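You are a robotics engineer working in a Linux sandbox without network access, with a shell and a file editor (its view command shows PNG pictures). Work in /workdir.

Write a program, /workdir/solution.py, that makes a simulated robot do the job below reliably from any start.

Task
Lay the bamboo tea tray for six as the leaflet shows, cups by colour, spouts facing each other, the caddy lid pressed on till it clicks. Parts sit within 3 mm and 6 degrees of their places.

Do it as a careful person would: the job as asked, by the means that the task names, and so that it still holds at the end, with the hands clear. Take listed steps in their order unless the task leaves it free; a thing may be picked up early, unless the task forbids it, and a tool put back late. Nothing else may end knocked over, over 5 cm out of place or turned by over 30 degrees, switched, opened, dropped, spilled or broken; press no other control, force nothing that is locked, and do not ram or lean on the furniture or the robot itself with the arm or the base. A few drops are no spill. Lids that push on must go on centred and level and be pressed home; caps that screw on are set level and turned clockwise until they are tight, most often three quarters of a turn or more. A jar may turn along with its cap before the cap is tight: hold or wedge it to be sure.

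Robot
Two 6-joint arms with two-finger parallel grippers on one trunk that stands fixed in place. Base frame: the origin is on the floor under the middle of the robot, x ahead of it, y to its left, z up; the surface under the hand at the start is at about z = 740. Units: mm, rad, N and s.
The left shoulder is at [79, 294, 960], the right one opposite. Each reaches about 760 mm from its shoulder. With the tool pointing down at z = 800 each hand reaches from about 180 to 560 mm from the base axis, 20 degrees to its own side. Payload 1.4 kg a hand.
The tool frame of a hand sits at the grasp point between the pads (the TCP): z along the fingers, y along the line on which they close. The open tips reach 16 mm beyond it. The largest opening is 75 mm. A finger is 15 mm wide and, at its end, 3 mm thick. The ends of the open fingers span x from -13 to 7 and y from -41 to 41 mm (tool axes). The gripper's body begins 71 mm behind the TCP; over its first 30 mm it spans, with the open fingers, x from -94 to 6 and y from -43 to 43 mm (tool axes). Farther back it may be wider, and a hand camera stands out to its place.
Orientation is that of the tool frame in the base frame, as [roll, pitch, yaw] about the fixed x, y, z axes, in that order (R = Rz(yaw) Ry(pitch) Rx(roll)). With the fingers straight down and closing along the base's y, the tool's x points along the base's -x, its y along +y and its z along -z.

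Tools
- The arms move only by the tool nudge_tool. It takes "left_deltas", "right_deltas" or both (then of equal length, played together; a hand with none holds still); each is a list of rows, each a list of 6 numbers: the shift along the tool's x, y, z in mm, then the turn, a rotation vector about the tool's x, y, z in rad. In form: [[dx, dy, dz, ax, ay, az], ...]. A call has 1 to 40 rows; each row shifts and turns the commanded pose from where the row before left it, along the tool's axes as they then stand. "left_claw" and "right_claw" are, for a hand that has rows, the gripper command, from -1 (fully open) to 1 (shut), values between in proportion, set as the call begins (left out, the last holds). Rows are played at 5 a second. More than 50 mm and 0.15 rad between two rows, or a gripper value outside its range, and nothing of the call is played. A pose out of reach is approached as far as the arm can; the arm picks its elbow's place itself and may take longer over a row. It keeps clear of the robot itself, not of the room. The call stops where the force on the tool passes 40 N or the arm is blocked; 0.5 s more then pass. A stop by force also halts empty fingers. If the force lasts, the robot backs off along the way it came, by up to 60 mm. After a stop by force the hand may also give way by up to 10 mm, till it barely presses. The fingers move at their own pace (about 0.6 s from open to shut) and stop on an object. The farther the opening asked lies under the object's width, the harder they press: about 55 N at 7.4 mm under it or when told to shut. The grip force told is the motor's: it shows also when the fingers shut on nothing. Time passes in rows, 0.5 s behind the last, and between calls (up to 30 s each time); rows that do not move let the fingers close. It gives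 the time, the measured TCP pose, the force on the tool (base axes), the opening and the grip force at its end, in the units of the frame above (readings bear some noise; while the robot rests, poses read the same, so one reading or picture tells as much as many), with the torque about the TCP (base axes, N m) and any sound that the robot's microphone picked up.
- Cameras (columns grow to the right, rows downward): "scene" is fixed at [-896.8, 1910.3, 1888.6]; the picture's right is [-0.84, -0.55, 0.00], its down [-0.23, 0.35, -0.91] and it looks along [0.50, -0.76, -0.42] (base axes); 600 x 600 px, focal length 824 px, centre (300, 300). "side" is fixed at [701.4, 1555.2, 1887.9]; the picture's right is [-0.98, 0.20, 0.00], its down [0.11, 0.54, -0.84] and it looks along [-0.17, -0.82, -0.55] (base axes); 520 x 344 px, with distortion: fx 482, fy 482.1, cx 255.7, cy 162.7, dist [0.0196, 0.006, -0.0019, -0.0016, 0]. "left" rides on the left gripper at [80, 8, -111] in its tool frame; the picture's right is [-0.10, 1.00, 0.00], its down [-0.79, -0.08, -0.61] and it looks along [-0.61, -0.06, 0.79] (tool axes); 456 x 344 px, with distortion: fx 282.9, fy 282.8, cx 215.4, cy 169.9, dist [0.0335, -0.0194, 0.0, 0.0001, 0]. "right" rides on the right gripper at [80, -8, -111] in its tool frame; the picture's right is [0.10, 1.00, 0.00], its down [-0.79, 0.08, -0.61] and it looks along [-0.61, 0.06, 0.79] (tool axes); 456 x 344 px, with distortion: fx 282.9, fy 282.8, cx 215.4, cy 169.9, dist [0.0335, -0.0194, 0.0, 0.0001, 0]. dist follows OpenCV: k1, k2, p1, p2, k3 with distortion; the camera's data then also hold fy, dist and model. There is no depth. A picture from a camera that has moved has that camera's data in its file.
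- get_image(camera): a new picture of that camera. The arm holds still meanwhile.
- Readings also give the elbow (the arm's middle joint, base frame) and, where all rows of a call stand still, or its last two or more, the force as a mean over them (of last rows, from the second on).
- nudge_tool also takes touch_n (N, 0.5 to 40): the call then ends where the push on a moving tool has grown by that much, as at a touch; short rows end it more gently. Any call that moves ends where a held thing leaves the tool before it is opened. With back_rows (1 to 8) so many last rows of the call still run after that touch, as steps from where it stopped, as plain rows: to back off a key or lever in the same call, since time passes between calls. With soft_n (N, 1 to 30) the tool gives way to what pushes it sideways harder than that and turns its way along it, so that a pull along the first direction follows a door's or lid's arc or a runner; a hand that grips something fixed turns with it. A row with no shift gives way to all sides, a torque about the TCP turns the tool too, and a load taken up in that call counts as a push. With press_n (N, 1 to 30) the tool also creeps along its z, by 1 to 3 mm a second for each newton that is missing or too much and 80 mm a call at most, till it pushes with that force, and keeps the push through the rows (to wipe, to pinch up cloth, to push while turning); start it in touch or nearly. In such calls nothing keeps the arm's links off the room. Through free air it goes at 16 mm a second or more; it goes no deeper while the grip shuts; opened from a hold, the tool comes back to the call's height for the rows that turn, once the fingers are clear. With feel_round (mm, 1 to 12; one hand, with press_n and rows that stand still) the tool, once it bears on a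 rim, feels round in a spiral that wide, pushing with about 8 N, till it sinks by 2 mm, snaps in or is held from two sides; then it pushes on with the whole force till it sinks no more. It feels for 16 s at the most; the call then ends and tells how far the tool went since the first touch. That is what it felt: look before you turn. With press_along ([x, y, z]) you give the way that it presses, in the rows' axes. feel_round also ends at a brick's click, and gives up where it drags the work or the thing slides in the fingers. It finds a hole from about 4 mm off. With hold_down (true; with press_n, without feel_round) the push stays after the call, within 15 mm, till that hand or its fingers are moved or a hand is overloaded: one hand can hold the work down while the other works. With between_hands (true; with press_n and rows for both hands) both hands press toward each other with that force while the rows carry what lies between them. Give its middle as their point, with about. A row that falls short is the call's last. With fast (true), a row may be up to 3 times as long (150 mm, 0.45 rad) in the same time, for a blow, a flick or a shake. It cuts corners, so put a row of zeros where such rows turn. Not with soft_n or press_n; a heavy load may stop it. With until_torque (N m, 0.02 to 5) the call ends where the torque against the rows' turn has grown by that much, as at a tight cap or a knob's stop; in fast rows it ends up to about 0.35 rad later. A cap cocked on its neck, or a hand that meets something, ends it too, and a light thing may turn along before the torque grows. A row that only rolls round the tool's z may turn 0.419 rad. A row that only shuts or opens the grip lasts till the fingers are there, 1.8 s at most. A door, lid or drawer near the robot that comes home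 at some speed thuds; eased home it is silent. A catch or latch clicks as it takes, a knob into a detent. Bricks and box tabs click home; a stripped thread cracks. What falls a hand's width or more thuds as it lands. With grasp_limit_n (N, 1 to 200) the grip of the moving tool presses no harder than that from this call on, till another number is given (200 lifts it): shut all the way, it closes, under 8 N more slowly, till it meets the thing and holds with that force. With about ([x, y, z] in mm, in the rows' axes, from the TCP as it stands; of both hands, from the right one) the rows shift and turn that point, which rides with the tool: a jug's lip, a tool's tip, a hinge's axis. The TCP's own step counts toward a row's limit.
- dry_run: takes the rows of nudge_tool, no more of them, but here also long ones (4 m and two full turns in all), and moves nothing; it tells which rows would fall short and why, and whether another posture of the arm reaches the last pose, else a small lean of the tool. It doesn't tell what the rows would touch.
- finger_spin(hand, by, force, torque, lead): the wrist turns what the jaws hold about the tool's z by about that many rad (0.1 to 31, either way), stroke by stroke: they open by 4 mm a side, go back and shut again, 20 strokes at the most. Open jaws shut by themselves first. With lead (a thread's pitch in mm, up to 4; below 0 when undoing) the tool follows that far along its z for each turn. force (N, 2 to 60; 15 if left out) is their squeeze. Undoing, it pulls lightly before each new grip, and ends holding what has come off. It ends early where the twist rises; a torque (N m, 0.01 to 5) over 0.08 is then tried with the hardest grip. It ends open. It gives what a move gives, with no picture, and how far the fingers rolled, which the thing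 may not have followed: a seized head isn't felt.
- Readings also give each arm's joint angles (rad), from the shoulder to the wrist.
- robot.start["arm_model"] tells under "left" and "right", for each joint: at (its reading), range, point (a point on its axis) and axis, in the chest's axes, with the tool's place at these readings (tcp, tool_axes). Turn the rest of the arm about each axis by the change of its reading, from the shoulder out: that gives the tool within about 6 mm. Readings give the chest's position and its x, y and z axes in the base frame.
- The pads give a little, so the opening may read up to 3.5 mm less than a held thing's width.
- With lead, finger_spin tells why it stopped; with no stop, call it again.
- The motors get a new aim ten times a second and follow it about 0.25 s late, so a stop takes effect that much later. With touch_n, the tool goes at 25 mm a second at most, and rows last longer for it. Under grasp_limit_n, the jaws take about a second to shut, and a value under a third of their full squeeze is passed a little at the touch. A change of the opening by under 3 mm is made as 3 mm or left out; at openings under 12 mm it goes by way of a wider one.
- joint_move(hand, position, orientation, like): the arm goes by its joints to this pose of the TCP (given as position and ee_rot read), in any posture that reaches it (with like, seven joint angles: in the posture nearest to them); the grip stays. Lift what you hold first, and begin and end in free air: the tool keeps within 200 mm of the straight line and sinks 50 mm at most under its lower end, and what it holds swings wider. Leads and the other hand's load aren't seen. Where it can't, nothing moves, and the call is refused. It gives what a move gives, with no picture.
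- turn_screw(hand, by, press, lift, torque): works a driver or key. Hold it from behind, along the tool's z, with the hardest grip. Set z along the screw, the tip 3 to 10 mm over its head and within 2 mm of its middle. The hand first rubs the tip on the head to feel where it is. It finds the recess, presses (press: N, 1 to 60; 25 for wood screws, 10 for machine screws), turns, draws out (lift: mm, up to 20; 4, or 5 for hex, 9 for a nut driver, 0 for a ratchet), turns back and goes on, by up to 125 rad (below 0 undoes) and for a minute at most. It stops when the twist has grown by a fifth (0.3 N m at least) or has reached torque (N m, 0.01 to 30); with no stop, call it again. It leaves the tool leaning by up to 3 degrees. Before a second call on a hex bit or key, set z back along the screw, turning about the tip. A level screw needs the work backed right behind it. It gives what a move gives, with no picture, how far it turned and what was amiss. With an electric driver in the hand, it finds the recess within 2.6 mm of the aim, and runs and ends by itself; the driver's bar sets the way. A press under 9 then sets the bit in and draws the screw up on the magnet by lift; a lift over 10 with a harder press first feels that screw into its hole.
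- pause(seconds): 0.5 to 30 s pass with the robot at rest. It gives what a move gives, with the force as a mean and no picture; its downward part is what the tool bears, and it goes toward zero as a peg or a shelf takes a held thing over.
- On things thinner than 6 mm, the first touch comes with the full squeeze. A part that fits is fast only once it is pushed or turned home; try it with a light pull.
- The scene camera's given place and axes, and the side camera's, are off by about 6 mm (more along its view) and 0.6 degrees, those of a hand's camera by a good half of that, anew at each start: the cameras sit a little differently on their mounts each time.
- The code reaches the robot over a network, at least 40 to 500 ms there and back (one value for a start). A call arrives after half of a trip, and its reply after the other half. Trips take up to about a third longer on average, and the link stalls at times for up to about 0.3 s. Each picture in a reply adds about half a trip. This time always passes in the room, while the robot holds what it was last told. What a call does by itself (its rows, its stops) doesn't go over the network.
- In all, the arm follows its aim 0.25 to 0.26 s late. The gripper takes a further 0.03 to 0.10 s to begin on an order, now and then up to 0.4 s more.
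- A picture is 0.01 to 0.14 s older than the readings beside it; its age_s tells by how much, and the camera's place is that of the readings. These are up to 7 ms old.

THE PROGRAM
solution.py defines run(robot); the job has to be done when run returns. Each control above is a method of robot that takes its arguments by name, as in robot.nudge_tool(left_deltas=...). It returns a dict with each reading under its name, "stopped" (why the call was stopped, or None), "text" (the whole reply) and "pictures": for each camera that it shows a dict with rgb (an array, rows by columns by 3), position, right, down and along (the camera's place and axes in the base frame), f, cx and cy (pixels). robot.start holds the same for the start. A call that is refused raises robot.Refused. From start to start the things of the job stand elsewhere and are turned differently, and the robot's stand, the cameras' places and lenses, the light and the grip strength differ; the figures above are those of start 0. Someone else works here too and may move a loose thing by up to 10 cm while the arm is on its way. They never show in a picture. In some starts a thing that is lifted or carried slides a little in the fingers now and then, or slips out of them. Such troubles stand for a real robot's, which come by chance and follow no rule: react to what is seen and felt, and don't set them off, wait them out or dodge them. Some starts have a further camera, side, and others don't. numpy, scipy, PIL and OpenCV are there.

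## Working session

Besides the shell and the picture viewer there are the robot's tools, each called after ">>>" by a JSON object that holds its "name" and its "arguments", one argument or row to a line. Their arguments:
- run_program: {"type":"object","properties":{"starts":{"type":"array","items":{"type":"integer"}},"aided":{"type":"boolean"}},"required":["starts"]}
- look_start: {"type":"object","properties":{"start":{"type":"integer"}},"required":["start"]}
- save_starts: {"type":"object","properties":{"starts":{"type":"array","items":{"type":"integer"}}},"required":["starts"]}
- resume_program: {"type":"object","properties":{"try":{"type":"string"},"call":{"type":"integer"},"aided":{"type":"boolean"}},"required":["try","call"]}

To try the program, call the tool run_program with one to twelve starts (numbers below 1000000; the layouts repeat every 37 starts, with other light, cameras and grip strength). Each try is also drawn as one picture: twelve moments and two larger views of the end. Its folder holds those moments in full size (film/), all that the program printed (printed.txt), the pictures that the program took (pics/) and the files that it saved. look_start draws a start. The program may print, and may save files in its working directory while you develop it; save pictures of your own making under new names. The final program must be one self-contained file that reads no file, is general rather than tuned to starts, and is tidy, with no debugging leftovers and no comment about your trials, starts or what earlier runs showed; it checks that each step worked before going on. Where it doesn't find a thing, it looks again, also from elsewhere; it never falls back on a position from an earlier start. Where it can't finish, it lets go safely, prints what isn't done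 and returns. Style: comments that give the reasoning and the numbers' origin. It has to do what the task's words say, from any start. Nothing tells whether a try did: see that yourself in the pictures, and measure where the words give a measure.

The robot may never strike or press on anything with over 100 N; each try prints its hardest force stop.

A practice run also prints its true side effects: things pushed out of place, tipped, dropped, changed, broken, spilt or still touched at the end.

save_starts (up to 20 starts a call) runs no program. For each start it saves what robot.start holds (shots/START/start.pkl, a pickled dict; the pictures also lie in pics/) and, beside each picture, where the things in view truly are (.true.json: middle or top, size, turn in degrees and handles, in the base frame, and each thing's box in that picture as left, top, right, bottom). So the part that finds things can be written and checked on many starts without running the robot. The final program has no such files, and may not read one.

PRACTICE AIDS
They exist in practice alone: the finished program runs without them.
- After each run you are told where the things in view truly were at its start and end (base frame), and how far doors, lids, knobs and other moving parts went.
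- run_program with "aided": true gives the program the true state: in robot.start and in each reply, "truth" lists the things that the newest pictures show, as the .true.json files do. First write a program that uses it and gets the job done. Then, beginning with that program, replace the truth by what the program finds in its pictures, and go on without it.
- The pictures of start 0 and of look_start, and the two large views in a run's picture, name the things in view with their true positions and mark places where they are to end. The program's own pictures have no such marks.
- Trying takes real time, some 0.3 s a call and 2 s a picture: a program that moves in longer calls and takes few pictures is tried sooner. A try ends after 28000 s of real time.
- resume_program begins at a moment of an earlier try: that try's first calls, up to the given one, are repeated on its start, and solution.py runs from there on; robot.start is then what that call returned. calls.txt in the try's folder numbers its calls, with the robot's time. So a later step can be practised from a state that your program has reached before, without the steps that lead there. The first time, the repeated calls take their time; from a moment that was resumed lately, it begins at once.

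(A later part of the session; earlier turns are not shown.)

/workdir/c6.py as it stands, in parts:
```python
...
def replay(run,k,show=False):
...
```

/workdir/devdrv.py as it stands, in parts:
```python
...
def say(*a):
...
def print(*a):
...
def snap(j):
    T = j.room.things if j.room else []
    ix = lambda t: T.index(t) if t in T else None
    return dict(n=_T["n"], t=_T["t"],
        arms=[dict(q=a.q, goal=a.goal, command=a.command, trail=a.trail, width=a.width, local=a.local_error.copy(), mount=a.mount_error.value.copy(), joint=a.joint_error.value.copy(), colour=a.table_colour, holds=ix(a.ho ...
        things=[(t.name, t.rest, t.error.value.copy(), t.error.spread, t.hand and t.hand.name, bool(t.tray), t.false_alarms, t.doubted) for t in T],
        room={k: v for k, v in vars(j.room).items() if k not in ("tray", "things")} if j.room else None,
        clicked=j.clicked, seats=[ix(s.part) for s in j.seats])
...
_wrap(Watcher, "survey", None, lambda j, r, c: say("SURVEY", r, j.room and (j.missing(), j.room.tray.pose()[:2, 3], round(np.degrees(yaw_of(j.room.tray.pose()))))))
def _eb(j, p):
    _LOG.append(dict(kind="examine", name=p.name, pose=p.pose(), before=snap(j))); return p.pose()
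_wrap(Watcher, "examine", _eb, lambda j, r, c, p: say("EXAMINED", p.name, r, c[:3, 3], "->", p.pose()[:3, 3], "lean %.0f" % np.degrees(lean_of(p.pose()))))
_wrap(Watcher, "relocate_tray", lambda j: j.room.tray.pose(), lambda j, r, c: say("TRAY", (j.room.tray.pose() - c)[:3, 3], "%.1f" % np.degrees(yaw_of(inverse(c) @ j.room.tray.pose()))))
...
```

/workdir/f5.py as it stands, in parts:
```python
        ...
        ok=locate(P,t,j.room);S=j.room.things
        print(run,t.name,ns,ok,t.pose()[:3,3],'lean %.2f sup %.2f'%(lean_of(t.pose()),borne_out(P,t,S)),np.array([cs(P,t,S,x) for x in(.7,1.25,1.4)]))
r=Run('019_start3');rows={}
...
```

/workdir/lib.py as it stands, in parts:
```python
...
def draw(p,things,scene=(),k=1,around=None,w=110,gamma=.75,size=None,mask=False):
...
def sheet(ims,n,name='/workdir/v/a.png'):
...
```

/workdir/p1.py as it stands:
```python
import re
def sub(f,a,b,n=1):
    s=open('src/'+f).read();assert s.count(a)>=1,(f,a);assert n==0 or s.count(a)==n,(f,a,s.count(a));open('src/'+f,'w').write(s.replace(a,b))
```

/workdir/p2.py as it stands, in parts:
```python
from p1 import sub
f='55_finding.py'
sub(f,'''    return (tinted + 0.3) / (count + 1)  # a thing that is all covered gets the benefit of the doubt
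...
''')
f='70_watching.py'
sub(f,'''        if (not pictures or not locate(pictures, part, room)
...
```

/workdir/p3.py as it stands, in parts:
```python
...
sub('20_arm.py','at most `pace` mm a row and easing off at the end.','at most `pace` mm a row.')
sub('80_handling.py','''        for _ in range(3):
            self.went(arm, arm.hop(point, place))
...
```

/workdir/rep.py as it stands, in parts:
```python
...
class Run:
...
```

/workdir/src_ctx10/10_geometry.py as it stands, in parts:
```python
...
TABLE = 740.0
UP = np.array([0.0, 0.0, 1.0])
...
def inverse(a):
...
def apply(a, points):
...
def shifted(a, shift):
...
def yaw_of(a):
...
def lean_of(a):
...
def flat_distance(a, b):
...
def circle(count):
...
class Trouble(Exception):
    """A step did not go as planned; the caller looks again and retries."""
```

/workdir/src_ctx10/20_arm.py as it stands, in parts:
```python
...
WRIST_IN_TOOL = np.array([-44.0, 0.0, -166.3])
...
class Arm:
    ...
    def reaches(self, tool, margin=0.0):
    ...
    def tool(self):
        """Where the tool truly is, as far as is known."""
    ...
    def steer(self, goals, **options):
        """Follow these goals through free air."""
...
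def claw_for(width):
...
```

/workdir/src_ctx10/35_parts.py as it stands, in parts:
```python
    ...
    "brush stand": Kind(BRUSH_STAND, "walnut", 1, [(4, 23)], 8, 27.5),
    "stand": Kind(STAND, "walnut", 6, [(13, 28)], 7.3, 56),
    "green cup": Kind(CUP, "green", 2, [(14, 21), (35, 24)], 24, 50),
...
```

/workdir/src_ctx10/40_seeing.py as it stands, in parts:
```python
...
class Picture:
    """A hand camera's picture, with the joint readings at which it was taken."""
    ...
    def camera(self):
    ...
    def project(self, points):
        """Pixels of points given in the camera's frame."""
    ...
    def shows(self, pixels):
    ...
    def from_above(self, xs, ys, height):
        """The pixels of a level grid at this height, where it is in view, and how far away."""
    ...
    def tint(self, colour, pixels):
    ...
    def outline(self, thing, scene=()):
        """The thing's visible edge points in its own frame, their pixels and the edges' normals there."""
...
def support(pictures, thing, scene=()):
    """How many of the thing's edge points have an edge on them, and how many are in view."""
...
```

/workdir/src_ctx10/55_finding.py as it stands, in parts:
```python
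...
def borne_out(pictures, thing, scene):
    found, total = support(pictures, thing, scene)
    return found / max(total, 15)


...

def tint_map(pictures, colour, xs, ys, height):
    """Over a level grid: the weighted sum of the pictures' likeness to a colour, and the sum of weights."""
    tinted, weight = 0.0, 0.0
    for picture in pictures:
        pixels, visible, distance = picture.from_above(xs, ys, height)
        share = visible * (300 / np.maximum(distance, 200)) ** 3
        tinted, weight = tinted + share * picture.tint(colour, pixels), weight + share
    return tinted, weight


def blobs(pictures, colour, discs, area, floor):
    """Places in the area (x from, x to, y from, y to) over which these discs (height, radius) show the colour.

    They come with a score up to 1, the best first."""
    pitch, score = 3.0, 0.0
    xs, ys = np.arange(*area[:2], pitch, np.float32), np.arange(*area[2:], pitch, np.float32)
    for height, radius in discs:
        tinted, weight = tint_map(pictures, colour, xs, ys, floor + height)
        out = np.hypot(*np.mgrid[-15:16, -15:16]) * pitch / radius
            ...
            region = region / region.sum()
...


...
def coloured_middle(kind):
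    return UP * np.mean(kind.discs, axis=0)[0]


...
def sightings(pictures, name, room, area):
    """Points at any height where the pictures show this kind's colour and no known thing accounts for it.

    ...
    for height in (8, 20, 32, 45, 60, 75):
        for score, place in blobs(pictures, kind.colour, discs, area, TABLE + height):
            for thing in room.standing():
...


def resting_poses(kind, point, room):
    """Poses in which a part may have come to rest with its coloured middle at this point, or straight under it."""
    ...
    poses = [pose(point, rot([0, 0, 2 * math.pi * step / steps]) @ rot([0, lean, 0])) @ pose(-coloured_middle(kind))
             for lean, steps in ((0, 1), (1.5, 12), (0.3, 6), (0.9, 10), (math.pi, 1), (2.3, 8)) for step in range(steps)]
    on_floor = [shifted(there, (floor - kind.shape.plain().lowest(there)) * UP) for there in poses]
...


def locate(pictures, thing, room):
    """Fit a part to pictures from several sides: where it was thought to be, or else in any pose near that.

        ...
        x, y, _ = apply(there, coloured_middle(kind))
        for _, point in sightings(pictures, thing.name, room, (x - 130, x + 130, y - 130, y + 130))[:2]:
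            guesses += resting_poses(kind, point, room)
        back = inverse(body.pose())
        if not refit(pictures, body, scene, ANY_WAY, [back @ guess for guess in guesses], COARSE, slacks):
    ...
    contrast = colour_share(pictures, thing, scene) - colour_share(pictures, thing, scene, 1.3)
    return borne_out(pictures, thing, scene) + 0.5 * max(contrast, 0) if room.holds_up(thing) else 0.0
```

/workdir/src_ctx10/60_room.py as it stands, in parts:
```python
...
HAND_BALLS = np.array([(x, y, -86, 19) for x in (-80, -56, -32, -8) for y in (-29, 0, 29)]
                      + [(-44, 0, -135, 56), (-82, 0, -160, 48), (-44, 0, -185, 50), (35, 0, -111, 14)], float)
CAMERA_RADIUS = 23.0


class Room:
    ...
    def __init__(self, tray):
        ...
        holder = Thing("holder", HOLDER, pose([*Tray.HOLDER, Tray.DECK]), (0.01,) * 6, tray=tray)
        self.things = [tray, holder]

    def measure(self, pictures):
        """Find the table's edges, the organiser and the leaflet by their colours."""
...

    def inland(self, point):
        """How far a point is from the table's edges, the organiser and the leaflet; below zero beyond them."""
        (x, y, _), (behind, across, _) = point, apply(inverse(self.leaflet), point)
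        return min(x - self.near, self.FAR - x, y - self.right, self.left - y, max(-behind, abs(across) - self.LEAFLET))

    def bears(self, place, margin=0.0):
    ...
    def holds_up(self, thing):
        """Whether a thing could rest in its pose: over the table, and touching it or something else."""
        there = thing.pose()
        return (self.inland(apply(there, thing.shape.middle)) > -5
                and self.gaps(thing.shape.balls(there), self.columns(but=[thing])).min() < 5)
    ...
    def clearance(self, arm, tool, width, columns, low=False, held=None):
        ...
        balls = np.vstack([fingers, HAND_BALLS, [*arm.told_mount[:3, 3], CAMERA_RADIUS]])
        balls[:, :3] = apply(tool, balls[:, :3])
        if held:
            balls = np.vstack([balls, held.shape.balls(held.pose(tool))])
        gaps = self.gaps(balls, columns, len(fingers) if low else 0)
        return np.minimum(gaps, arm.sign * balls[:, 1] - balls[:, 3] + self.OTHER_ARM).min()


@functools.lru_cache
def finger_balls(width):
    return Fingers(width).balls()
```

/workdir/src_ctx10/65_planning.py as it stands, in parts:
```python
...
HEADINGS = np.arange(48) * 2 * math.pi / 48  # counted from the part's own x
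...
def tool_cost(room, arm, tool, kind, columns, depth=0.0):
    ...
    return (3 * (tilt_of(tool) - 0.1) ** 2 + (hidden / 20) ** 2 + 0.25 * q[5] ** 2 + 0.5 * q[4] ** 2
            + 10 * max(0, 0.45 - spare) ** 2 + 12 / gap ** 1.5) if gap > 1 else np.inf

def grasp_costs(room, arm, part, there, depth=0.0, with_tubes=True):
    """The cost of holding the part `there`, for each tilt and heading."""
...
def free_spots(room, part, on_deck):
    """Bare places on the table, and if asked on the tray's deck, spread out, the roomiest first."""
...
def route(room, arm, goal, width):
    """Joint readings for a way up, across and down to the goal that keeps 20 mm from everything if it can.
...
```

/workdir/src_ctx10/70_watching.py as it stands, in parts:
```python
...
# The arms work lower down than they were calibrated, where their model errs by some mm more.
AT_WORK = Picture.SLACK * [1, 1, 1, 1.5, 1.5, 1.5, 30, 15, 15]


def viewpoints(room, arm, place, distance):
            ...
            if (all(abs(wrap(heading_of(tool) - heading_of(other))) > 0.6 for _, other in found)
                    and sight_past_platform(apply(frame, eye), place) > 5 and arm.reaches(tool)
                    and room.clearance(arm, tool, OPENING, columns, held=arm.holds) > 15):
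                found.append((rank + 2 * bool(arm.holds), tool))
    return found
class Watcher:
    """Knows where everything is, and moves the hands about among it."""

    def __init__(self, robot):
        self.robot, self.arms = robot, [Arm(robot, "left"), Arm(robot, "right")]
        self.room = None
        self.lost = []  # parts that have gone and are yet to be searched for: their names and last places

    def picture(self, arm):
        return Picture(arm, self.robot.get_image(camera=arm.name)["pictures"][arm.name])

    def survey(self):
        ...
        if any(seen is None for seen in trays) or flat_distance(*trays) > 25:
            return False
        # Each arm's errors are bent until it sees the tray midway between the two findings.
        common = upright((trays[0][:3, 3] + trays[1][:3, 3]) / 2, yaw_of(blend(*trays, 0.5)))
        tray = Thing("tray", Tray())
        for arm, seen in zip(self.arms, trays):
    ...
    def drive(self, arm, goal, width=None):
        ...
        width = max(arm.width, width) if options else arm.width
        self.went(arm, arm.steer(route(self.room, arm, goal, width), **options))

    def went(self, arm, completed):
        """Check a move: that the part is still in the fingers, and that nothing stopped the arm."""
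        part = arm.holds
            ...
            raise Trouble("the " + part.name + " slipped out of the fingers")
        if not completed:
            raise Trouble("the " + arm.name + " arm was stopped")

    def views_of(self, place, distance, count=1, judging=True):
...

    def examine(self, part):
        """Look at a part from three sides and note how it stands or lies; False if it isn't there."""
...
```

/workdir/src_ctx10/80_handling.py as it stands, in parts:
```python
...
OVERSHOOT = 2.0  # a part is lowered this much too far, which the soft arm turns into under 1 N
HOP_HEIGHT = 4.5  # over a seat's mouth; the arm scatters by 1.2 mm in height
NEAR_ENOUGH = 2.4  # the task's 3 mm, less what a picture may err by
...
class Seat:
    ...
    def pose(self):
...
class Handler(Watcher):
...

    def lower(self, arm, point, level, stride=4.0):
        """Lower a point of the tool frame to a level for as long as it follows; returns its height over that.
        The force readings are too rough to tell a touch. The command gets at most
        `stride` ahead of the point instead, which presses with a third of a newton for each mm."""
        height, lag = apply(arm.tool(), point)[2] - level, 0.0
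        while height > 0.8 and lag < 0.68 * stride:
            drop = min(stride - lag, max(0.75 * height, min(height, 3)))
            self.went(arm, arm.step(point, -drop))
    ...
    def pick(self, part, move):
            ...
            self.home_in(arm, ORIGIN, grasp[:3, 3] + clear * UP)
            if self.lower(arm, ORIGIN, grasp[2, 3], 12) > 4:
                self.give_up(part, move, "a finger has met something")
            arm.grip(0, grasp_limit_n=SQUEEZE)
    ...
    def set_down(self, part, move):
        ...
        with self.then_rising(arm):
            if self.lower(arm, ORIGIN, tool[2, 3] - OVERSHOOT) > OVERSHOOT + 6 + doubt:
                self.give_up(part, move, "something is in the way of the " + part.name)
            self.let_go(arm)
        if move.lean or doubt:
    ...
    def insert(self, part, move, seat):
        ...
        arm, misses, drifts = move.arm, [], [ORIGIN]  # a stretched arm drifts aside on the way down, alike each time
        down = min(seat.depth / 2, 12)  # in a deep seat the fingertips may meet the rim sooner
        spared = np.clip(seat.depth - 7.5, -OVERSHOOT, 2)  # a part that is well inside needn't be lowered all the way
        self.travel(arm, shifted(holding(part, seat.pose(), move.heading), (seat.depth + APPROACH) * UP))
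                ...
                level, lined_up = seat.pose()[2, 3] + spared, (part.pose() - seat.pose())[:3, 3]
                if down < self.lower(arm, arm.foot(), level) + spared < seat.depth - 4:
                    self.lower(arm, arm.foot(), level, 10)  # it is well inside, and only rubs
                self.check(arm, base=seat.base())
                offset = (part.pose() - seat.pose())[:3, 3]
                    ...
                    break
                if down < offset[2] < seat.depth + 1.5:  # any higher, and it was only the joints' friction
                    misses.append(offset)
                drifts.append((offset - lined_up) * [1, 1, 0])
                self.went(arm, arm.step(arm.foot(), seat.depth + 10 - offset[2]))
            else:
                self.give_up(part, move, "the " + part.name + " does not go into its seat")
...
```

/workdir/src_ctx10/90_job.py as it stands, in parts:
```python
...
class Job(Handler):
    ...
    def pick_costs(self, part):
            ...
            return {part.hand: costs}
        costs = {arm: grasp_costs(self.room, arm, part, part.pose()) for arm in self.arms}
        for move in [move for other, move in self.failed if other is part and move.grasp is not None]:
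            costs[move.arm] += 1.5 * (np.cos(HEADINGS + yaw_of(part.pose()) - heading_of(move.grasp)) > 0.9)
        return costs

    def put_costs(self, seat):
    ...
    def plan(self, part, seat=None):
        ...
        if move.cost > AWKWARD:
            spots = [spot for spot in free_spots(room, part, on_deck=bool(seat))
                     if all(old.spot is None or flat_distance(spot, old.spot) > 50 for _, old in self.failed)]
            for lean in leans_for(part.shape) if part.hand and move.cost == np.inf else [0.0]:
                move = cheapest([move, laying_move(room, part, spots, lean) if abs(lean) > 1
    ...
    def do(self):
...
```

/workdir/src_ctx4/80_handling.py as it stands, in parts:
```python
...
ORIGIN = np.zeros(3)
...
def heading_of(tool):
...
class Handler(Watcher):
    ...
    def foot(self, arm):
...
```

```bash
cd /workdir && cat > p4.py <<'E'
from p1 import sub
# --- wrist motor ball, mishaps
sub('60_room.py','''[(-44, 0, -135, 56), (-82, 0, -160, 48), (-44, 0, -185, 50), (35, 0, -111, 14)], float)
CAMERA_RADIUS = 23.0
''','''[(-44, 0, -135, 56), (-44, 0, -185, 50), (35, 0, -111, 14)], float)
CAMERA_RADIUS = 23.0
MOTOR_AHEAD, MOTOR_RADIUS = 65.0, 45.0  # a motor stands out from the wrist in the arm's plane, whatever the roll
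''')
sub('60_room.py','''        self.things = [tray, holder]
''','''        self.things = [tray, holder]
        self.mishaps = []  # (arm, tool's pose, weight) where something has not worked
''')
sub('60_room.py','''        balls[:, :3] = apply(tool, balls[:, :3])
        if held:
            balls = np.vstack([balls, held.shape.balls(held.pose(tool))])
''','''        balls[:, :3] = apply(tool, balls[:, :3])
        wrist, fingers_way = apply(tool, WRIST_IN_TOOL), tool[:3, 2]
        outward = (wrist - arm.base) * [1, 1, 0]
        ahead = UP * (fingers_way @ outward) - outward * fingers_way[2]
        balls = np.vstack([balls, [*wrist + MOTOR_AHEAD * ahead / np.linalg.norm(ahead), MOTOR_RADIUS]]
                          + ([held.shape.balls(held.pose(tool))] if held else []))
''')
sub('60_room.py','''        return np.minimum(gaps, arm.sign * balls[:, 1] - balls[:, 3] + self.OTHER_ARM).min()
''','''        return np.minimum(gaps, arm.sign * balls[:, 1] - balls[:, 3] + self.OTHER_ARM).min()

    def misgivings(self, arm, tool):
        """The cost of going where this arm has had a mishap, the higher if it is in the same heading."""
        return sum(weight * (2.5 if math.cos(heading_of(tool) - heading_of(other)) > 0.9 else 1)
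                   for whose, other, weight in self.mishaps if whose is arm and flat_distance(tool, other) < 60)
''')
sub('60_room.py','''    def inland(self, point):
        """How far a point is from the table's edges, the organiser and the leaflet; below zero beyond them."""
        (x, y, _), (behind, across, _) = point, apply(inverse(self.leaflet), point)
        return min(x - self.near, self.FAR - x, y - self.right, self.left - y, max(-behind, abs(across) - self.LEAFLET))
''','''    def inland(self, points):
        """How far these points are from the table's edges, the organiser and the leaflet; below zero beyond them."""
        (x, y, _), (behind, across, _) = points.T, apply(inverse(self.leaflet), points).T
        leaflet = np.maximum(-behind, np.abs(across) - self.LEAFLET)
        return np.min([x - self.near, self.FAR - x, y - self.right, self.left - y, leaflet], axis=0).T
''')
sub('65_planning.py','''            + 10 * max(0, 0.45 - spare) ** 2 + 12 / gap ** 1.5) if gap > 1 else np.inf''',
'''            + 10 * max(0, 0.45 - spare) ** 2 + 12 / gap ** 1.5 + room.misgivings(arm, tool)) if gap > 1 else np.inf''')
sub('70_watching.py','''and arm.reaches(tool)
                    and room.clearance''','''and arm.reaches(tool)
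                    and room.misgivings(arm, tool) < STOPPED
                    and room.clearance''')
sub('70_watching.py','''AT_WORK = Picture.SLACK * [1, 1, 1, 1.5, 1.5, 1.5, 30, 15, 15]
''','''AT_WORK = Picture.SLACK * [1, 1, 1, 1.5, 1.5, 1.5, 30, 15, 15]
FAILED, STOPPED = 0.8, 8.0  # weights of mishaps: a step that did not work, and a way on which the arm met something
''')
sub('70_watching.py','''        self.went(arm, arm.steer(route(self.room, arm, goal, width), **options))
''','''        completed = arm.steer(route(self.room, arm, goal, width), **options)
        self.went(arm, completed, goal)
''')
sub('70_watching.py','''    def went(self, arm, completed):
''','''    def went(self, arm, completed, goal=None):
''')
sub('70_watching.py','''        if not completed:
            raise Trouble("the " + arm.name''','''        if not completed:
            self.room.mishaps.append((arm, arm.tool() if goal is None else goal, STOPPED))
            raise Trouble("the " + arm.name''')
sub('70_watching.py','''        completed = arm.steer(route(self.room, arm, goal, width), **options)
        self.went(arm, completed, goal)
''','''        self.went(arm, arm.steer(route(self.room, arm, goal, width), **options), goal)
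''')
sub('80_handling.py','''    def __init__(self, robot):
        super().__init__(robot)
        self.failed = []  # (part, move) of moves that have not worked

    def give_up(self, part, move, reason):
        """A part in doubt is looked at closely, or else set down and taken anew."""
        self.failed.append((part, move))
''','''    """Moves single parts, and checks each step by feel or by sight."""

    def give_up(self, arm, part, reason):
        """A part in doubt is looked at closely, or else set down and taken anew."""
        self.room.mishaps.append((arm, arm.tool(), FAILED))
''')
sub('80_handling.py','self.give_up(part, move, ','self.give_up(arm, part, ',0)
sub('90_job.py','''        costs = {arm: grasp_costs(self.room, arm, part, part.pose()) for arm in self.arms}
        for move in [move for other, move in self.failed if other is part and move.grasp is not None]:
            costs[move.arm] += 1.5 * (np.cos(HEADINGS + yaw_of(part.pose()) - heading_of(move.grasp)) > 0.9)
        return costs
''','''        return {arm: grasp_costs(self.room, arm, part, part.pose()) for arm in self.arms}
''')
sub('90_job.py','''            spots = [spot for spot in free_spots(room, part, on_deck=bool(seat))
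                     if all(old.spot is None or flat_distance(spot, old.spot) > 50 for _, old in self.failed)]
''','''            spots = free_spots(room, part, on_deck=bool(seat))
''')
# --- lowering
sub('80_handling.py','''        `stride` ahead of the point instead, which presses with a third of a newton for each mm."""
        height, lag = apply(arm.tool(), point)[2] - level, 0.0
''','''        `stride` ahead of the point instead, which presses with a third of a newton for each mm."""
        stride *= max(1, flat_distance(arm.tool(), pose(arm.base)) / 480) ** 2  # a stretched arm is softer
        height, lag = apply(arm.tool(), point)[2] - level, 0.0
''')
sub('80_handling.py','''            if self.lower(arm, ORIGIN, tool[2, 3] - OVERSHOOT) > OVERSHOOT + 6 + doubt:
                self.give_up(arm, part, "something is in the way of the " + part.name)
''','''            if self.lower(arm, ORIGIN, tool[2, 3] + 3 + doubt, FIRMLY) > 4:
                self.give_up(arm, part, "something is in the way of the " + part.name)
            self.lower(arm, ORIGIN, tool[2, 3] - OVERSHOOT)
''')
sub('80_handling.py','self.lower(arm, ORIGIN, grasp[2, 3], 12) > 4','self.lower(arm, ORIGIN, grasp[2, 3], FIRMLY) > 4')
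sub('80_handling.py','def lower(self, arm, point, level, stride=4.0):','def lower(self, arm, point, level, stride=GENTLY):')
sub('80_handling.py','''HOP_HEIGHT = 4.5''','''GENTLY, FIRMLY = 4.0, 11.0  # strides of lowering: to feel a touch, and to overcome the joints' or a seat's friction
HOP_HEIGHT = 4.5''')
sub('80_handling.py','''        down = min(seat.depth / 2, 12)  # in a deep seat the fingertips may meet the rim sooner
''','''        down = min(0.62 * seat.depth, 12)  # the fingertips may meet the rim before the part is all the way in
''')
sub('80_handling.py','''                if down < self.lower(arm, arm.foot(), level) + spared < seat.depth - 4:
                    self.lower(arm, arm.foot(), level, 10)  # it is well inside, and only rubs
''','''                if down < self.lower(arm, arm.foot(), level) + spared < seat.depth - 0.7:
                    self.lower(arm, arm.foot(), level, FIRMLY)  # it has begun to enter, and only rubs
''')
sub('80_handling.py','''                if down < offset[2] < seat.depth + 1.5:  # any higher, and it was only the joints' friction
                    misses.append(offset)
                drifts.append((offset - lined_up) * [1, 1, 0])
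''','''                if down < offset[2] < seat.depth + 1.5:  # any higher, and it was only the joints' friction
                    misses.append(offset)
                if offset[2] > seat.depth - 0.7:  # any lower, and the seat itself has pushed it aside
                    drifts.append((offset - lined_up) * [1, 1, 0])
''')
sub('35_parts.py','[(13, 28)], 7.3, 56)','[(13, 28)], 8.2, 56)')
# --- finding
sub('55_finding.py','''def tint_map(pictures, colour, xs, ys, height):
    """Over a level grid: the weighted sum of the pictures' likeness to a colour, and the sum of weights."""
    tinted, weight = 0.0, 0.0
    for picture in pictures:
        pixels, visible, distance = picture.from_above(xs, ys, height)
''','''def tint_map(pictures, colour, xs, ys, height, room=None):
    """Over a level grid: the weighted sum of the pictures' likeness to a colour, and the sum of weights.

    Given the room, only what is seen against its table counts: leaflet and wall share colours with the parts."""
    tinted, weight = 0.0, 0.0
    for picture in pictures:
        pixels, visible, distance = picture.from_above(xs, ys, height)
        if room:
            eye, grid = picture.camera()[:3, 3], np.stack(np.broadcast_arrays(xs[:, None], ys, height), -1)
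            visible &= room.inland(eye + (grid - eye) * (eye[2] - TABLE) / (eye[2] - height)) > 0
''')
sub('55_finding.py','def blobs(pictures, colour, discs, area, floor):','def blobs(pictures, colour, discs, area, floor, room=None):')
sub('55_finding.py','tint_map(pictures, colour, xs, ys, floor + height)','tint_map(pictures, colour, xs, ys, floor + height, room)')
sub('55_finding.py','blobs(pictures, kind.colour, discs, area, TABLE + height):','blobs(pictures, kind.colour, discs, area, TABLE + height, room):')
sub('55_finding.py','return UP * np.mean(kind.discs, axis=0)[0]','return UP * min(np.mean(kind.discs, axis=0)[0], kind.shape.height / 2)')
E
python3 p4.py && sed -i 's/if k not in ("tray", "things")/if k not in ("tray", "things", "mishaps")/' devdrv.py && rm -f v/a.png && python3 g2.py
```

```text
[(np.float32(0.71041465), array([628., 200., 815.])), (np.float32(0.602032), array([475., 218., 772.])), (np.float32(0.37477845), array([505., 209., 748.])), (np.float32(0.16339415), array([475., 338., 800.]))]
[-7.07  0.31 51.57 52.76] [627.9  199.23 766.85]
[-14.67   0.21 131.78 127.57] [629.56 200.33 774.43]
[-15.92   0.18 131.78 133.19] [627.2  200.76 773.76]
[-17.52   0.21 131.78 125.31] [628.54 198.7  774.53]
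[124.74   0.71  85.94  82.73] [481.47 216.35 761.33]
[  1.3    0.36 180.   176.31] [484.27 219.52 760.28]
[ 0.23  0.35 85.94 86.8 ] [480.74 217.73 763.14]
[-2.27  0.34 85.94 92.11] [481.27 220.1  767.18]
```

View /workdir/v/a.png

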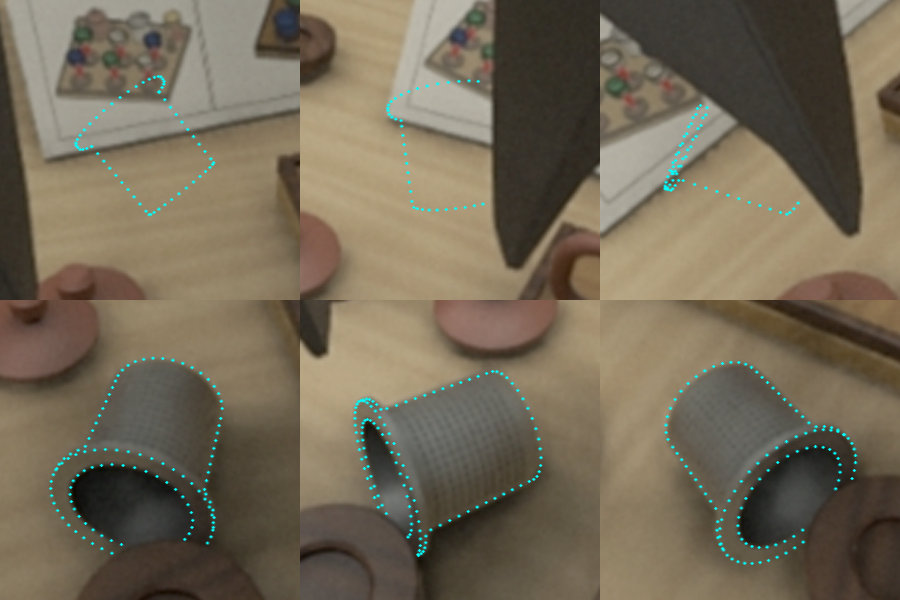

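```bash
cd /workdir && sed -n 5,137p src/30_shapes.py
```

```text
def strokes(corners, spacing):
    """Points and directions along a polyline."""
    points, directions = [], []
    for a, b in zip(corners, corners[1:]):
        length = np.linalg.norm(b - a)
        count = max(1, round(length / spacing))
        points.append(a + (np.arange(count)[:, None] + 0.5) / count * (b - a))
        directions.append(np.tile((b - a) / length, (count, 1)))
    return np.vstack(points), np.vstack(directions)


class Turned:
    """A body of revolution, with tubes for a spout or a handle.

    The profile lists (radius, height) from the middle of the bottom, up the
    outside and down the inside. `marks` are its corners that show as lines
    even against the body itself. A tube lists (x, height, radius)."""

    signed = False

    def __init__(self, profile, marks=(), tubes=()):
        self.profile, self.marks = np.array(profile, float), list(marks)
        self.tubes = [np.array(tube, float) for tube in tubes]
        step = np.diff(self.profile, axis=0)
        self.normals = step[:, ::-1] * [1, -1] / np.linalg.norm(step, axis=1)[:, None]
        self.radius, self.height = self.profile.max(0)
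        self.extent = max([self.radius] + [(abs(t[:, 0]) + t[:, 2]).max() for t in self.tubes])
        self.middle = UP * self.height / 2
        self.ball = math.hypot(self.extent, self.height / 2)
        beads = [strokes(tube, 4.0)[0] for tube in self.tubes]
        self.beads = np.vstack(beads) if beads else np.zeros((0, 3))
        # For keeping clear: rings (x, radius, height) that make up the top, the underside and the whole outside.
        r, z = self.profile.T
        wider = r[:, None] < r
        self.tops = np.array([(0, r[i], z[i]) for i in range(len(r)) if not (wider[i] & (z >= z[i] - 1)).any()]
                             + [(x, radius, height + radius) for x, height, radius in self.beads[::2]])
        self.undersides = np.array([(0, r[i], z[i]) for i in range(len(r)) if not (wider[i] & (z <= z[i])).any()]
                                   + [(x, radius, height - radius) for x, height, radius in self.beads[::2]])
        outside = self.profile[1:z.argmax() + 1]
        self.rings = np.array([(0, *ring) for ring in np.vstack([outside, strokes(outside, 12.0)[0]])]
                              + [(x, radius, height) for x, height, radius in self.beads[::2]])

    @functools.cache
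    def plain(self):
        """The body without its tubes."""
        return Turned(self.profile, self.marks)

    def columns(self, there):
        """Upright cylinders (x, y, top, radius) round the body in this pose."""
        lean = lean_of(there)
        x, radius, height = (self.tops if lean < 0.15 else self.rings).T
        middles = apply(there, np.column_stack([x, 0 * x, height]))
        return np.column_stack([middles + np.outer(radius * math.sin(lean), UP), radius])

    def balls(self, there):
        """Spheres (x, y, z, radius) whose lowest points lie on the body's underside in this pose."""
        lean = lean_of(there)
        x, radius, height = (self.undersides if lean < 0.15 else self.rings).T
        middles = apply(there, np.column_stack([x, 0 * x, height]))
        return np.column_stack([middles + np.outer(radius * (1 - math.sin(lean)), UP), radius])

    def lowest(self, there):
        balls = self.balls(there)
        return (balls[:, 2] - balls[:, 3]).min()

    def crossings(self, points, eye):
        """Where the lines from points (0) to the eye (1) cross the body; nan where they don't."""
        way = eye - points
        r0, z0 = self.profile[:-1].T
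        dr, dz = np.diff(self.profile, axis=0).T
        dz = np.where(np.abs(dz) < 0.02, 0.02, dz)  # a flat face is taken as a very blunt cone
        there = r0 + (points[:, 2:] - z0) * dr / dz
        growth = way[:, 2:] * dr / dz
        a = (way[:, :2] ** 2).sum(1)[:, None] - growth ** 2
        b = (way[:, :2] * points[:, :2]).sum(1)[:, None] - there * growth
        c = (points[:, :2] ** 2).sum(1)[:, None] - there ** 2
        with np.errstate(invalid="ignore", divide="ignore"):
            root = np.sqrt(b * b - a * c)
            roots = np.stack([(root - b) / a, (-root - b) / a])
            share = (points[:, 2:] + roots * way[:, 2:] - z0) / dz
            return np.hstack(np.where((share >= 0) & (share <= 1), roots, np.nan))

    def hides(self, points, eye):
        hidden = (np.abs(self.crossings(points, eye) - 0.5) < 0.5).any(1)
        if self.tubes:
            way = eye - points
            way /= np.linalg.norm(way, axis=1)[:, None]
            to_bead = self.beads[:, [0, 0, 1]] * [1, 0, 1] - points[:, None]
            along = np.maximum((to_bead * way[:, None]).sum(2), 0)
            hidden |= ((to_bead ** 2).sum(2) - along ** 2 < (0.9 * self.beads[:, 2]) ** 2).any(1)
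        return hidden

    def edges(self, eye, spacing):
        (r, z), (nr, nz) = self.profile.T, self.normals.T
        out, bearing = max(math.hypot(eye[0], eye[1]), 1e-6), math.atan2(eye[1], eye[0])
        lift = nz * (eye[2] - z[:-1]) - nr * r[:-1]  # a face is seen where nr * out * cos + lift > 0
        points, directions, outward, marked = [], [], [], []
        for i in range(1, len(r) - 1):
            ring = circle(max(10, int(2 * math.pi * r[i] / spacing)))
            seen = np.outer(ring[:, :2] @ eye[:2], nr[i - 1:i + 1]) + lift[i - 1:i + 1] > 0
            ring = ring[seen.any(1) if i in self.marks else seen[:, 0] != seen[:, 1]]
            normal = self.normals[i - 1] + self.normals[i]
            normal /= np.linalg.norm(normal)
            points.append(ring * r[i] + UP * z[i])
            directions.append(ring[:, [1, 0, 2]] * [-1, 1, 0])
            outward.append(ring * normal[0] + UP * normal[1])
            marked += [i in self.marks] * len(ring)
        for i in np.flatnonzero(np.abs(lift) < np.abs(nr) * out):
            half = math.acos(-lift[i] / (nr[i] * out))
            for angle in (bearing - half, bearing + half):
                spoke = np.array([math.cos(angle), math.sin(angle), 0])
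                line, along = strokes(self.profile[i:i + 2] @ [spoke, UP], spacing)
                points.append(line)
                directions.append(along)
                outward.append(np.tile(spoke * nr[i] + UP * nz[i], (len(line), 1)))
                marked += [False] * len(line)
        for tube in self.tubes:
            line, along = strokes(tube, spacing)
            middle, along = line[:, [0, 0, 1]] * [1, 0, 1], along[:, [0, 0, 1]] * [1, 0, 1]
            across = np.cross(along, eye - middle)
            across /= np.linalg.norm(across, axis=1)[:, None]
            for side in (across, -across):
                points.append(middle + side * line[:, 2:])
                directions.append(along)
                outward.append(side)
                marked += [False] * len(line)
        points, directions = np.vstack(points), np.vstack(directions)
        clear = points + 0.15 * np.vstack(outward)
        keep = ~self.hides(clear, eye) & (np.array(marked) | np.isnan(self.crossings(clear, eye)).all(1))
        return points[keep], directions[keep]
```

```bash
cd /workdir && cat > p5.py <<'E'
from p1 import sub
sub('55_finding.py','(eye[2] - TABLE) / (eye[2] - height)) > 0','(eye[2] - TABLE) / (eye[2] - height)) > 12')
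sub('55_finding.py','''((0, 1), (1.5, 12), (0.3, 6), (0.9, 10), (math.pi, 1), (2.3, 8))''','''((0, 1), (1.5, 24), (0.3, 6), (0.8, 12), (math.pi, 1), (2.3, 12))''')
sub('55_finding.py','''def locate(pictures, thing, room):
''','''def slid_onto_colour(pictures, kind, there):
    """Slide a pose level to where the part's colour best fills its outline and ends there.

    Returns that contrast and the pose. This finds a part from much farther off than its edges do."""
    shifts, ways = np.mgrid[-24:25:3, -24:25:3, :1].reshape(3, -1).T, circle(24)
    middle, sums = coloured_middle(kind), np.zeros((2, 2, len(shifts)))
    body = np.vstack([r * ways + z * UP for r, z in kind.shape.profile if z < 2 * middle[2] + 1])
    for picture in pictures:
        view = inverse(picture.camera())
        corners = picture.project(apply(view @ there, body)) - picture.project(apply(view @ there, middle))
        # In each direction the outline lies at the nearest of the lines that touch it from outside.
        border = ways[:, :2] * ((corners @ ways.T[:2]).max(0) / np.maximum(ways @ ways.T, 0.01)).min(1)[:, None]
        centres = picture.project(apply(view, apply(there, middle) + shifts))
        for side, scales in enumerate(((0.5, 0.85), (1.15, 1.4))):
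            pixels = centres[:, None] + np.vstack([scale * border for scale in scales])
            seen = picture.shows(pixels)
            sums[side] += (seen * picture.tint(kind.colour, pixels)).sum(1), seen.sum(1)
    inside, outside = sums[:, 0] / (sums[:, 1] + 10)
    return (inside - outside).max(), shifted(there, shifts[(inside - outside).argmax()])


def locate(pictures, thing, room):
''')
sub('55_finding.py','''        for _, point in sightings(pictures, thing.name, room, (x - 130, x + 130, y - 130, y + 130))[:2]:
            guesses += resting_poses(kind, point, room)
''','''        for _, point in sightings(pictures, thing.name, room, (x - 130, x + 130, y - 130, y + 130))[:3]:
            slid = [slid_onto_colour(pictures, kind, guess) for guess in resting_poses(kind, point, room)]
            guesses += [guess for _, guess in sorted(slid, key=lambda one: -one[0])[:12]]
''')
E
python3 p5.py; cat > g7.py <<'E'
from c6 import *
import sys
run=sys.argv[1];r=Run(run);E=[e for e in r.L if e['kind']=='examine'];ims=[]
for k in (map(int,sys.argv[2:]) if sys.argv[2:] else range(len(E))):
    try: j,P,t,ns=replay(run,k)
    except Exception as e: print(k,'no pictures');continue
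    b=t.pose()[:3,3];t0=time.time();ok=locate(P,t,j.room);S=j.room.things
    print(k,t.name,ns,b.round(),'-> ev %.2f'%ok,apply(t.pose(),t.shape.middle).round(),'lean %.0f'%np.degrees(lean_of(t.pose())),'sup %.2f'%borne_out(P,t,S),[len(p.outline(t,S)[0]) for p in P],'%.1fs'%(time.time()-t0))
    if ok>0.5 and len(ims)<18: ims+=[draw(p,[t],S+[t],around=t,w=0,size=200) for p in (P*3)[:3]]
if ims: sheet(ims,6)
E
rm -f v/a.png; python3 g7.py 026_start4
```

```text
0 infuser [88, 90, 92] [536. 163. 740.] -> ev 0.95 [480. 216. 763.] lean 83 sup 0.62 [67, 119, 83] 6.9s
1 infuser [96, 98, 100] [497. 211. 740.] -> ev 0.98 [482. 216. 761.] lean 82 sup 0.72 [110, 119, 114] 6.3s
2 infuser [102, 104, 106] [617. 223. 740.] -> ev 1.01 [481. 217. 761.] lean 83 sup 0.72 [13, 36, 121] 2.3s
3 infuser [108, 110, 112] [653. 223. 740.] -> ev 0.00 [653. 223. 762.] lean 0 sup 0.19 [111, 89, 110] 7.0s
4 infuser [115, 117] [ 686. -221.  740.] -> ev 0.99 [ 681. -147.  772.] lean 138 sup 0.63 [107, 58] 5.7s
5 infuser [120, 122, 124] [602.  64. 762.] -> ev 1.04 [480. 212. 765.] lean 85 sup 0.76 [0, 61, 0] 2.4s
6 infuser [128, 130, 132] [491. 219. 786.] -> ev 0.97 [482. 216. 761.] lean 83 sup 0.72 [105, 111, 109] 4.6s
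7 infuser [136, 138, 140] [491. 214. 740.] -> ev 0.97 [482. 216. 761.] lean 82 sup 0.72 [107, 119, 113] 5.7s
8 infuser [142, 144, 146] [674. 226. 740.] -> ev 0.00 [667. 150. 778.] lean 138 sup 0.54 [56, 105, 49] 7.8s
9 infuser [148, 150, 152] [629.  25. 740.] -> ev 0.00 [629.  25. 762.] lean 0 sup 0.14 [90, 60, 86] 4.5s
10 infuser [154, 156, 158] [635. 229. 740.] -> ev 0.00 [635. 229. 762.] lean 0 sup 0.18 [113, 112, 112] 6.6s
11 infuser [161, 163, 165] [656.  -2. 740.] -> ev 0.00 [ 683. -143.  769.] lean 138 sup 0.46 [78, 58, 59] 7.1s
12 infuser [170, 172, 174] [626. 166. 740.] -> ev 1.24 [481. 217. 762.] lean 85 sup 0.76 [0, 31, 35] 2.1s
13 infuser [177, 179, 181] [ 674. -134.  740.] -> ev 0.00 [ 689. -152.  760.] lean 91 sup 0.50 [114, 87, 49] 7.5s
14 infuser [183, 185, 187] [ 650. -101.  740.] -> ev 0.00 [ 688. -147.  765.] lean 142 sup 0.48 [58, 56, 82] 8.0s
15 infuser [192, 194, 196] [671.  91. 740.] -> ev 0.00 [671.  91. 762.] lean 0 sup 0.29 [110, 70, 71] 7.1s
16 infuser [215, 217, 219] [ 689. -224.  740.] -> ev 0.93 [ 679. -147.  774.] lean 136 sup 0.60 [108, 58, 51] 7.5s
17 infuser [221, 223, 225] [ 254. -383.  740.] -> ev 0.00 [ 254. -383.  762.] lean 0 sup 0.19 [115, 86, 85] 5.2s
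18 infuser [229, 231, 233] [ 653. -263.  740.] -> ev 0.00 [ 653. -263.  762.] lean 0 sup 0.14 [111, 111, 102] 7.2s
19 infuser [237] [ 827. -302.  740.] -> ev 1.13 [ 741. -258.  772.] lean 128 sup 0.66 [13] 1.1s
20 pitcher [244, 246] [ 717. -261.  740.] -> ev 1.08 [ 716. -261.  770.] lean 0 sup 0.75 [111, 73] 0.2s
21 green cup [305, 307, 309] [ 414. -394.  740.] -> ev 1.20 [ 415. -395.  757.] lean 0 sup 0.72 [53, 43, 53] 0.2s
22 infuser [361, 363, 365] [ 708. -401.  752.] -> ev 0.46 [ 713. -428.  769.] lean 68 sup 0.46 [64, 40, 72] 1.1s
23 infuser [367, 369, 371] [ 620. -191.  740.] -> ev 0.00 [ 686. -152.  769.] lean 132 sup 0.47 [101, 99, 105] 5.9s
24 infuser [373, 375, 377] [ 650. -176.  740.] -> ev 0.00 [ 693. -147.  756.] lean 97 sup 0.48 [59, 55, 109] 6.9s
25 infuser [379, 381] [ 722. -194.  740.] -> ev 0.00 [ 722. -194.  762.] lean 0 sup 0.16 [110, 72] 4.2s
26 infuser [383] [ 773. -176.  740.] -> ev 0.00 [ 773. -176.  762.] lean 0 sup 0.30 [88] 0.2s
27 infuser [385, 387, 389] [ 569. -455.  740.] -> ev 0.00 [ 569. -455.  762.] lean 0 sup 0.12 [87, 111, 38] 0.6s
28 infuser [391, 393, 395] [623. -77. 740.] -> ev 0.00 [ 690. -148.  759.] lean 101 sup 0.47 [50, 69, 76] 8.6s
29 infuser [397, 399, 401] [653. -47. 740.] -> ev 0.69 [ 680. -144.  770.] lean 139 sup 0.43 [81, 65, 34] 6.6s
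30 infuser [403, 405] [677. -26. 740.] -> ev 0.78 [677.  18. 769.] lean 52 sup 0.50 [113, 39] 4.8s
31 brush [479, 481, 483] [258. -76. 740.] -> ev 1.07 [258. -76. 783.] lean 0 sup 0.89 [69, 72, 69] 0.1s
32 teapot lid [572, 574, 576] [553. 240. 740.] -> ev 1.29 [557. 244. 756.] lean 3 sup 0.86 [46, 46, 46] 2.3s
```

```bash
cd /workdir && rm -f v/a.png; python3 g7.py 026_start4 4 16 19 29 30 >/dev/null; python3 - <<'E'
from c6 import *
j,P,t,ns=replay('026_start4',4);r=j.room;print(r.leaflet[:3,3],yaw_of(r.leaflet),r.inland(np.array([681,-147,772.])),r.inland(np.array([677,18,769.])),[(t.name,t.pose()[:2,3].round()) for t in r.things if t.pose()[0,3]>640])
E
```

```text
[676.  40. 740.] 3.3306690738754696e-16 -5.0 -1.0 [('stand', array([698., 321.])), ('pitcher', array([ 717., -261.]))]
```

View /workdir/v/a.png

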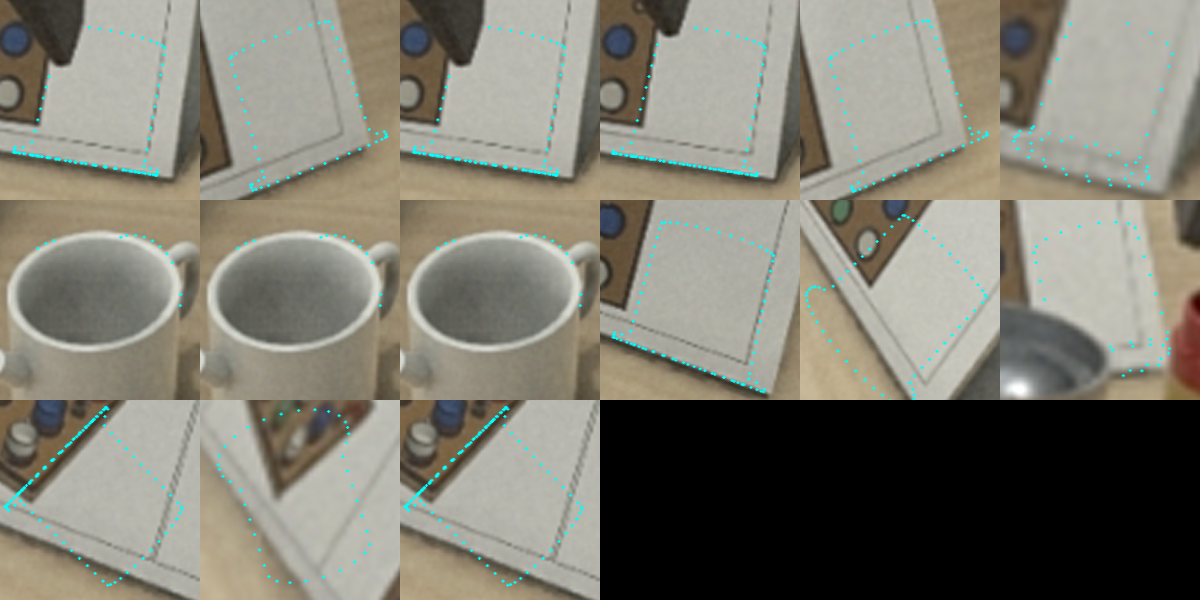

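```bash
cd /workdir && cat > p6.py <<'E'
from p1 import sub
sub('60_room.py','self.inland(apply(there, thing.shape.middle)) > -5','self.inland(apply(there, thing.shape.middle)) > 2')
sub('55_finding.py','''    return borne_out(pictures, thing, scene) + 0.5 * max(contrast, 0) if room.holds_up(thing) else 0.0''',
'''    found, total = support(pictures, thing, scene)
    return (found / max(total, 1) + 0.5 * max(contrast, 0)) * min(total / 50, 1) * room.holds_up(thing)''')
sub('70_watching.py','def examine(self, part):','def examine(self, part, follow=True):')
sub('70_watching.py','''            return False
        for level in''','''            return False
        if follow and math.dist(apply(there, part.shape.middle), apply(before, part.shape.middle)) > 25:
            return self.examine(part, False)  # it was seen only from the side of the pictures
        for level in''')
E
python3 p6.py
sed -i 's/def _eb(j, p):/def _eb(j, p, *a):/; s/lambda j, r, c, p: say("EXAMINED"/lambda j, r, c, p, *a: say("EXAMINED"/' devdrv.py
cat > ex28.py <<'E'
# development: let go of chosen parts in mid-carry, to practise the recovery
_T["cap"]=3000
def DEV(j):
    rng=np.random.default_rng(int(abs(j.robot.start["left_position"][0]*10)))
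    names=["teapot","infuser","teapot lid","pitcher","strainer","caddy","caddy lid","brush","stand","green cup"]
    todo=set(rng.choice(names,6,replace=False)); old=Watcher.drive
    def drive(self,arm,goal,width=None):
        if arm.holds and arm.holds.name in todo:
            todo.discard(arm.holds.name); way=route(self.room,arm,goal,arm.width); k=int(rng.uniform(.15,.8)*len(way))+1
            arm.steer(way[:k]); say("DROP PRINT",arm.holds.name,arm.holds.pose()[:3,3])
            arm.steer(way[k:k+2] or way[-1:],claw=claw_for(min(75,arm.width+5))); self.went(arm,False)
        old(self,arm,goal,width)
    Watcher.drive=drive
    old_work=Job.undone
    def undone(self):
        u=old_work(self)
        return [s for s in u if self.seats.index(s) in (0,1,2,3,4,5,6,7,8,14)]
    Job.undone=undone
    j.do()
E
./build.sh ex28.py
```

```text
2557 solution.py
```

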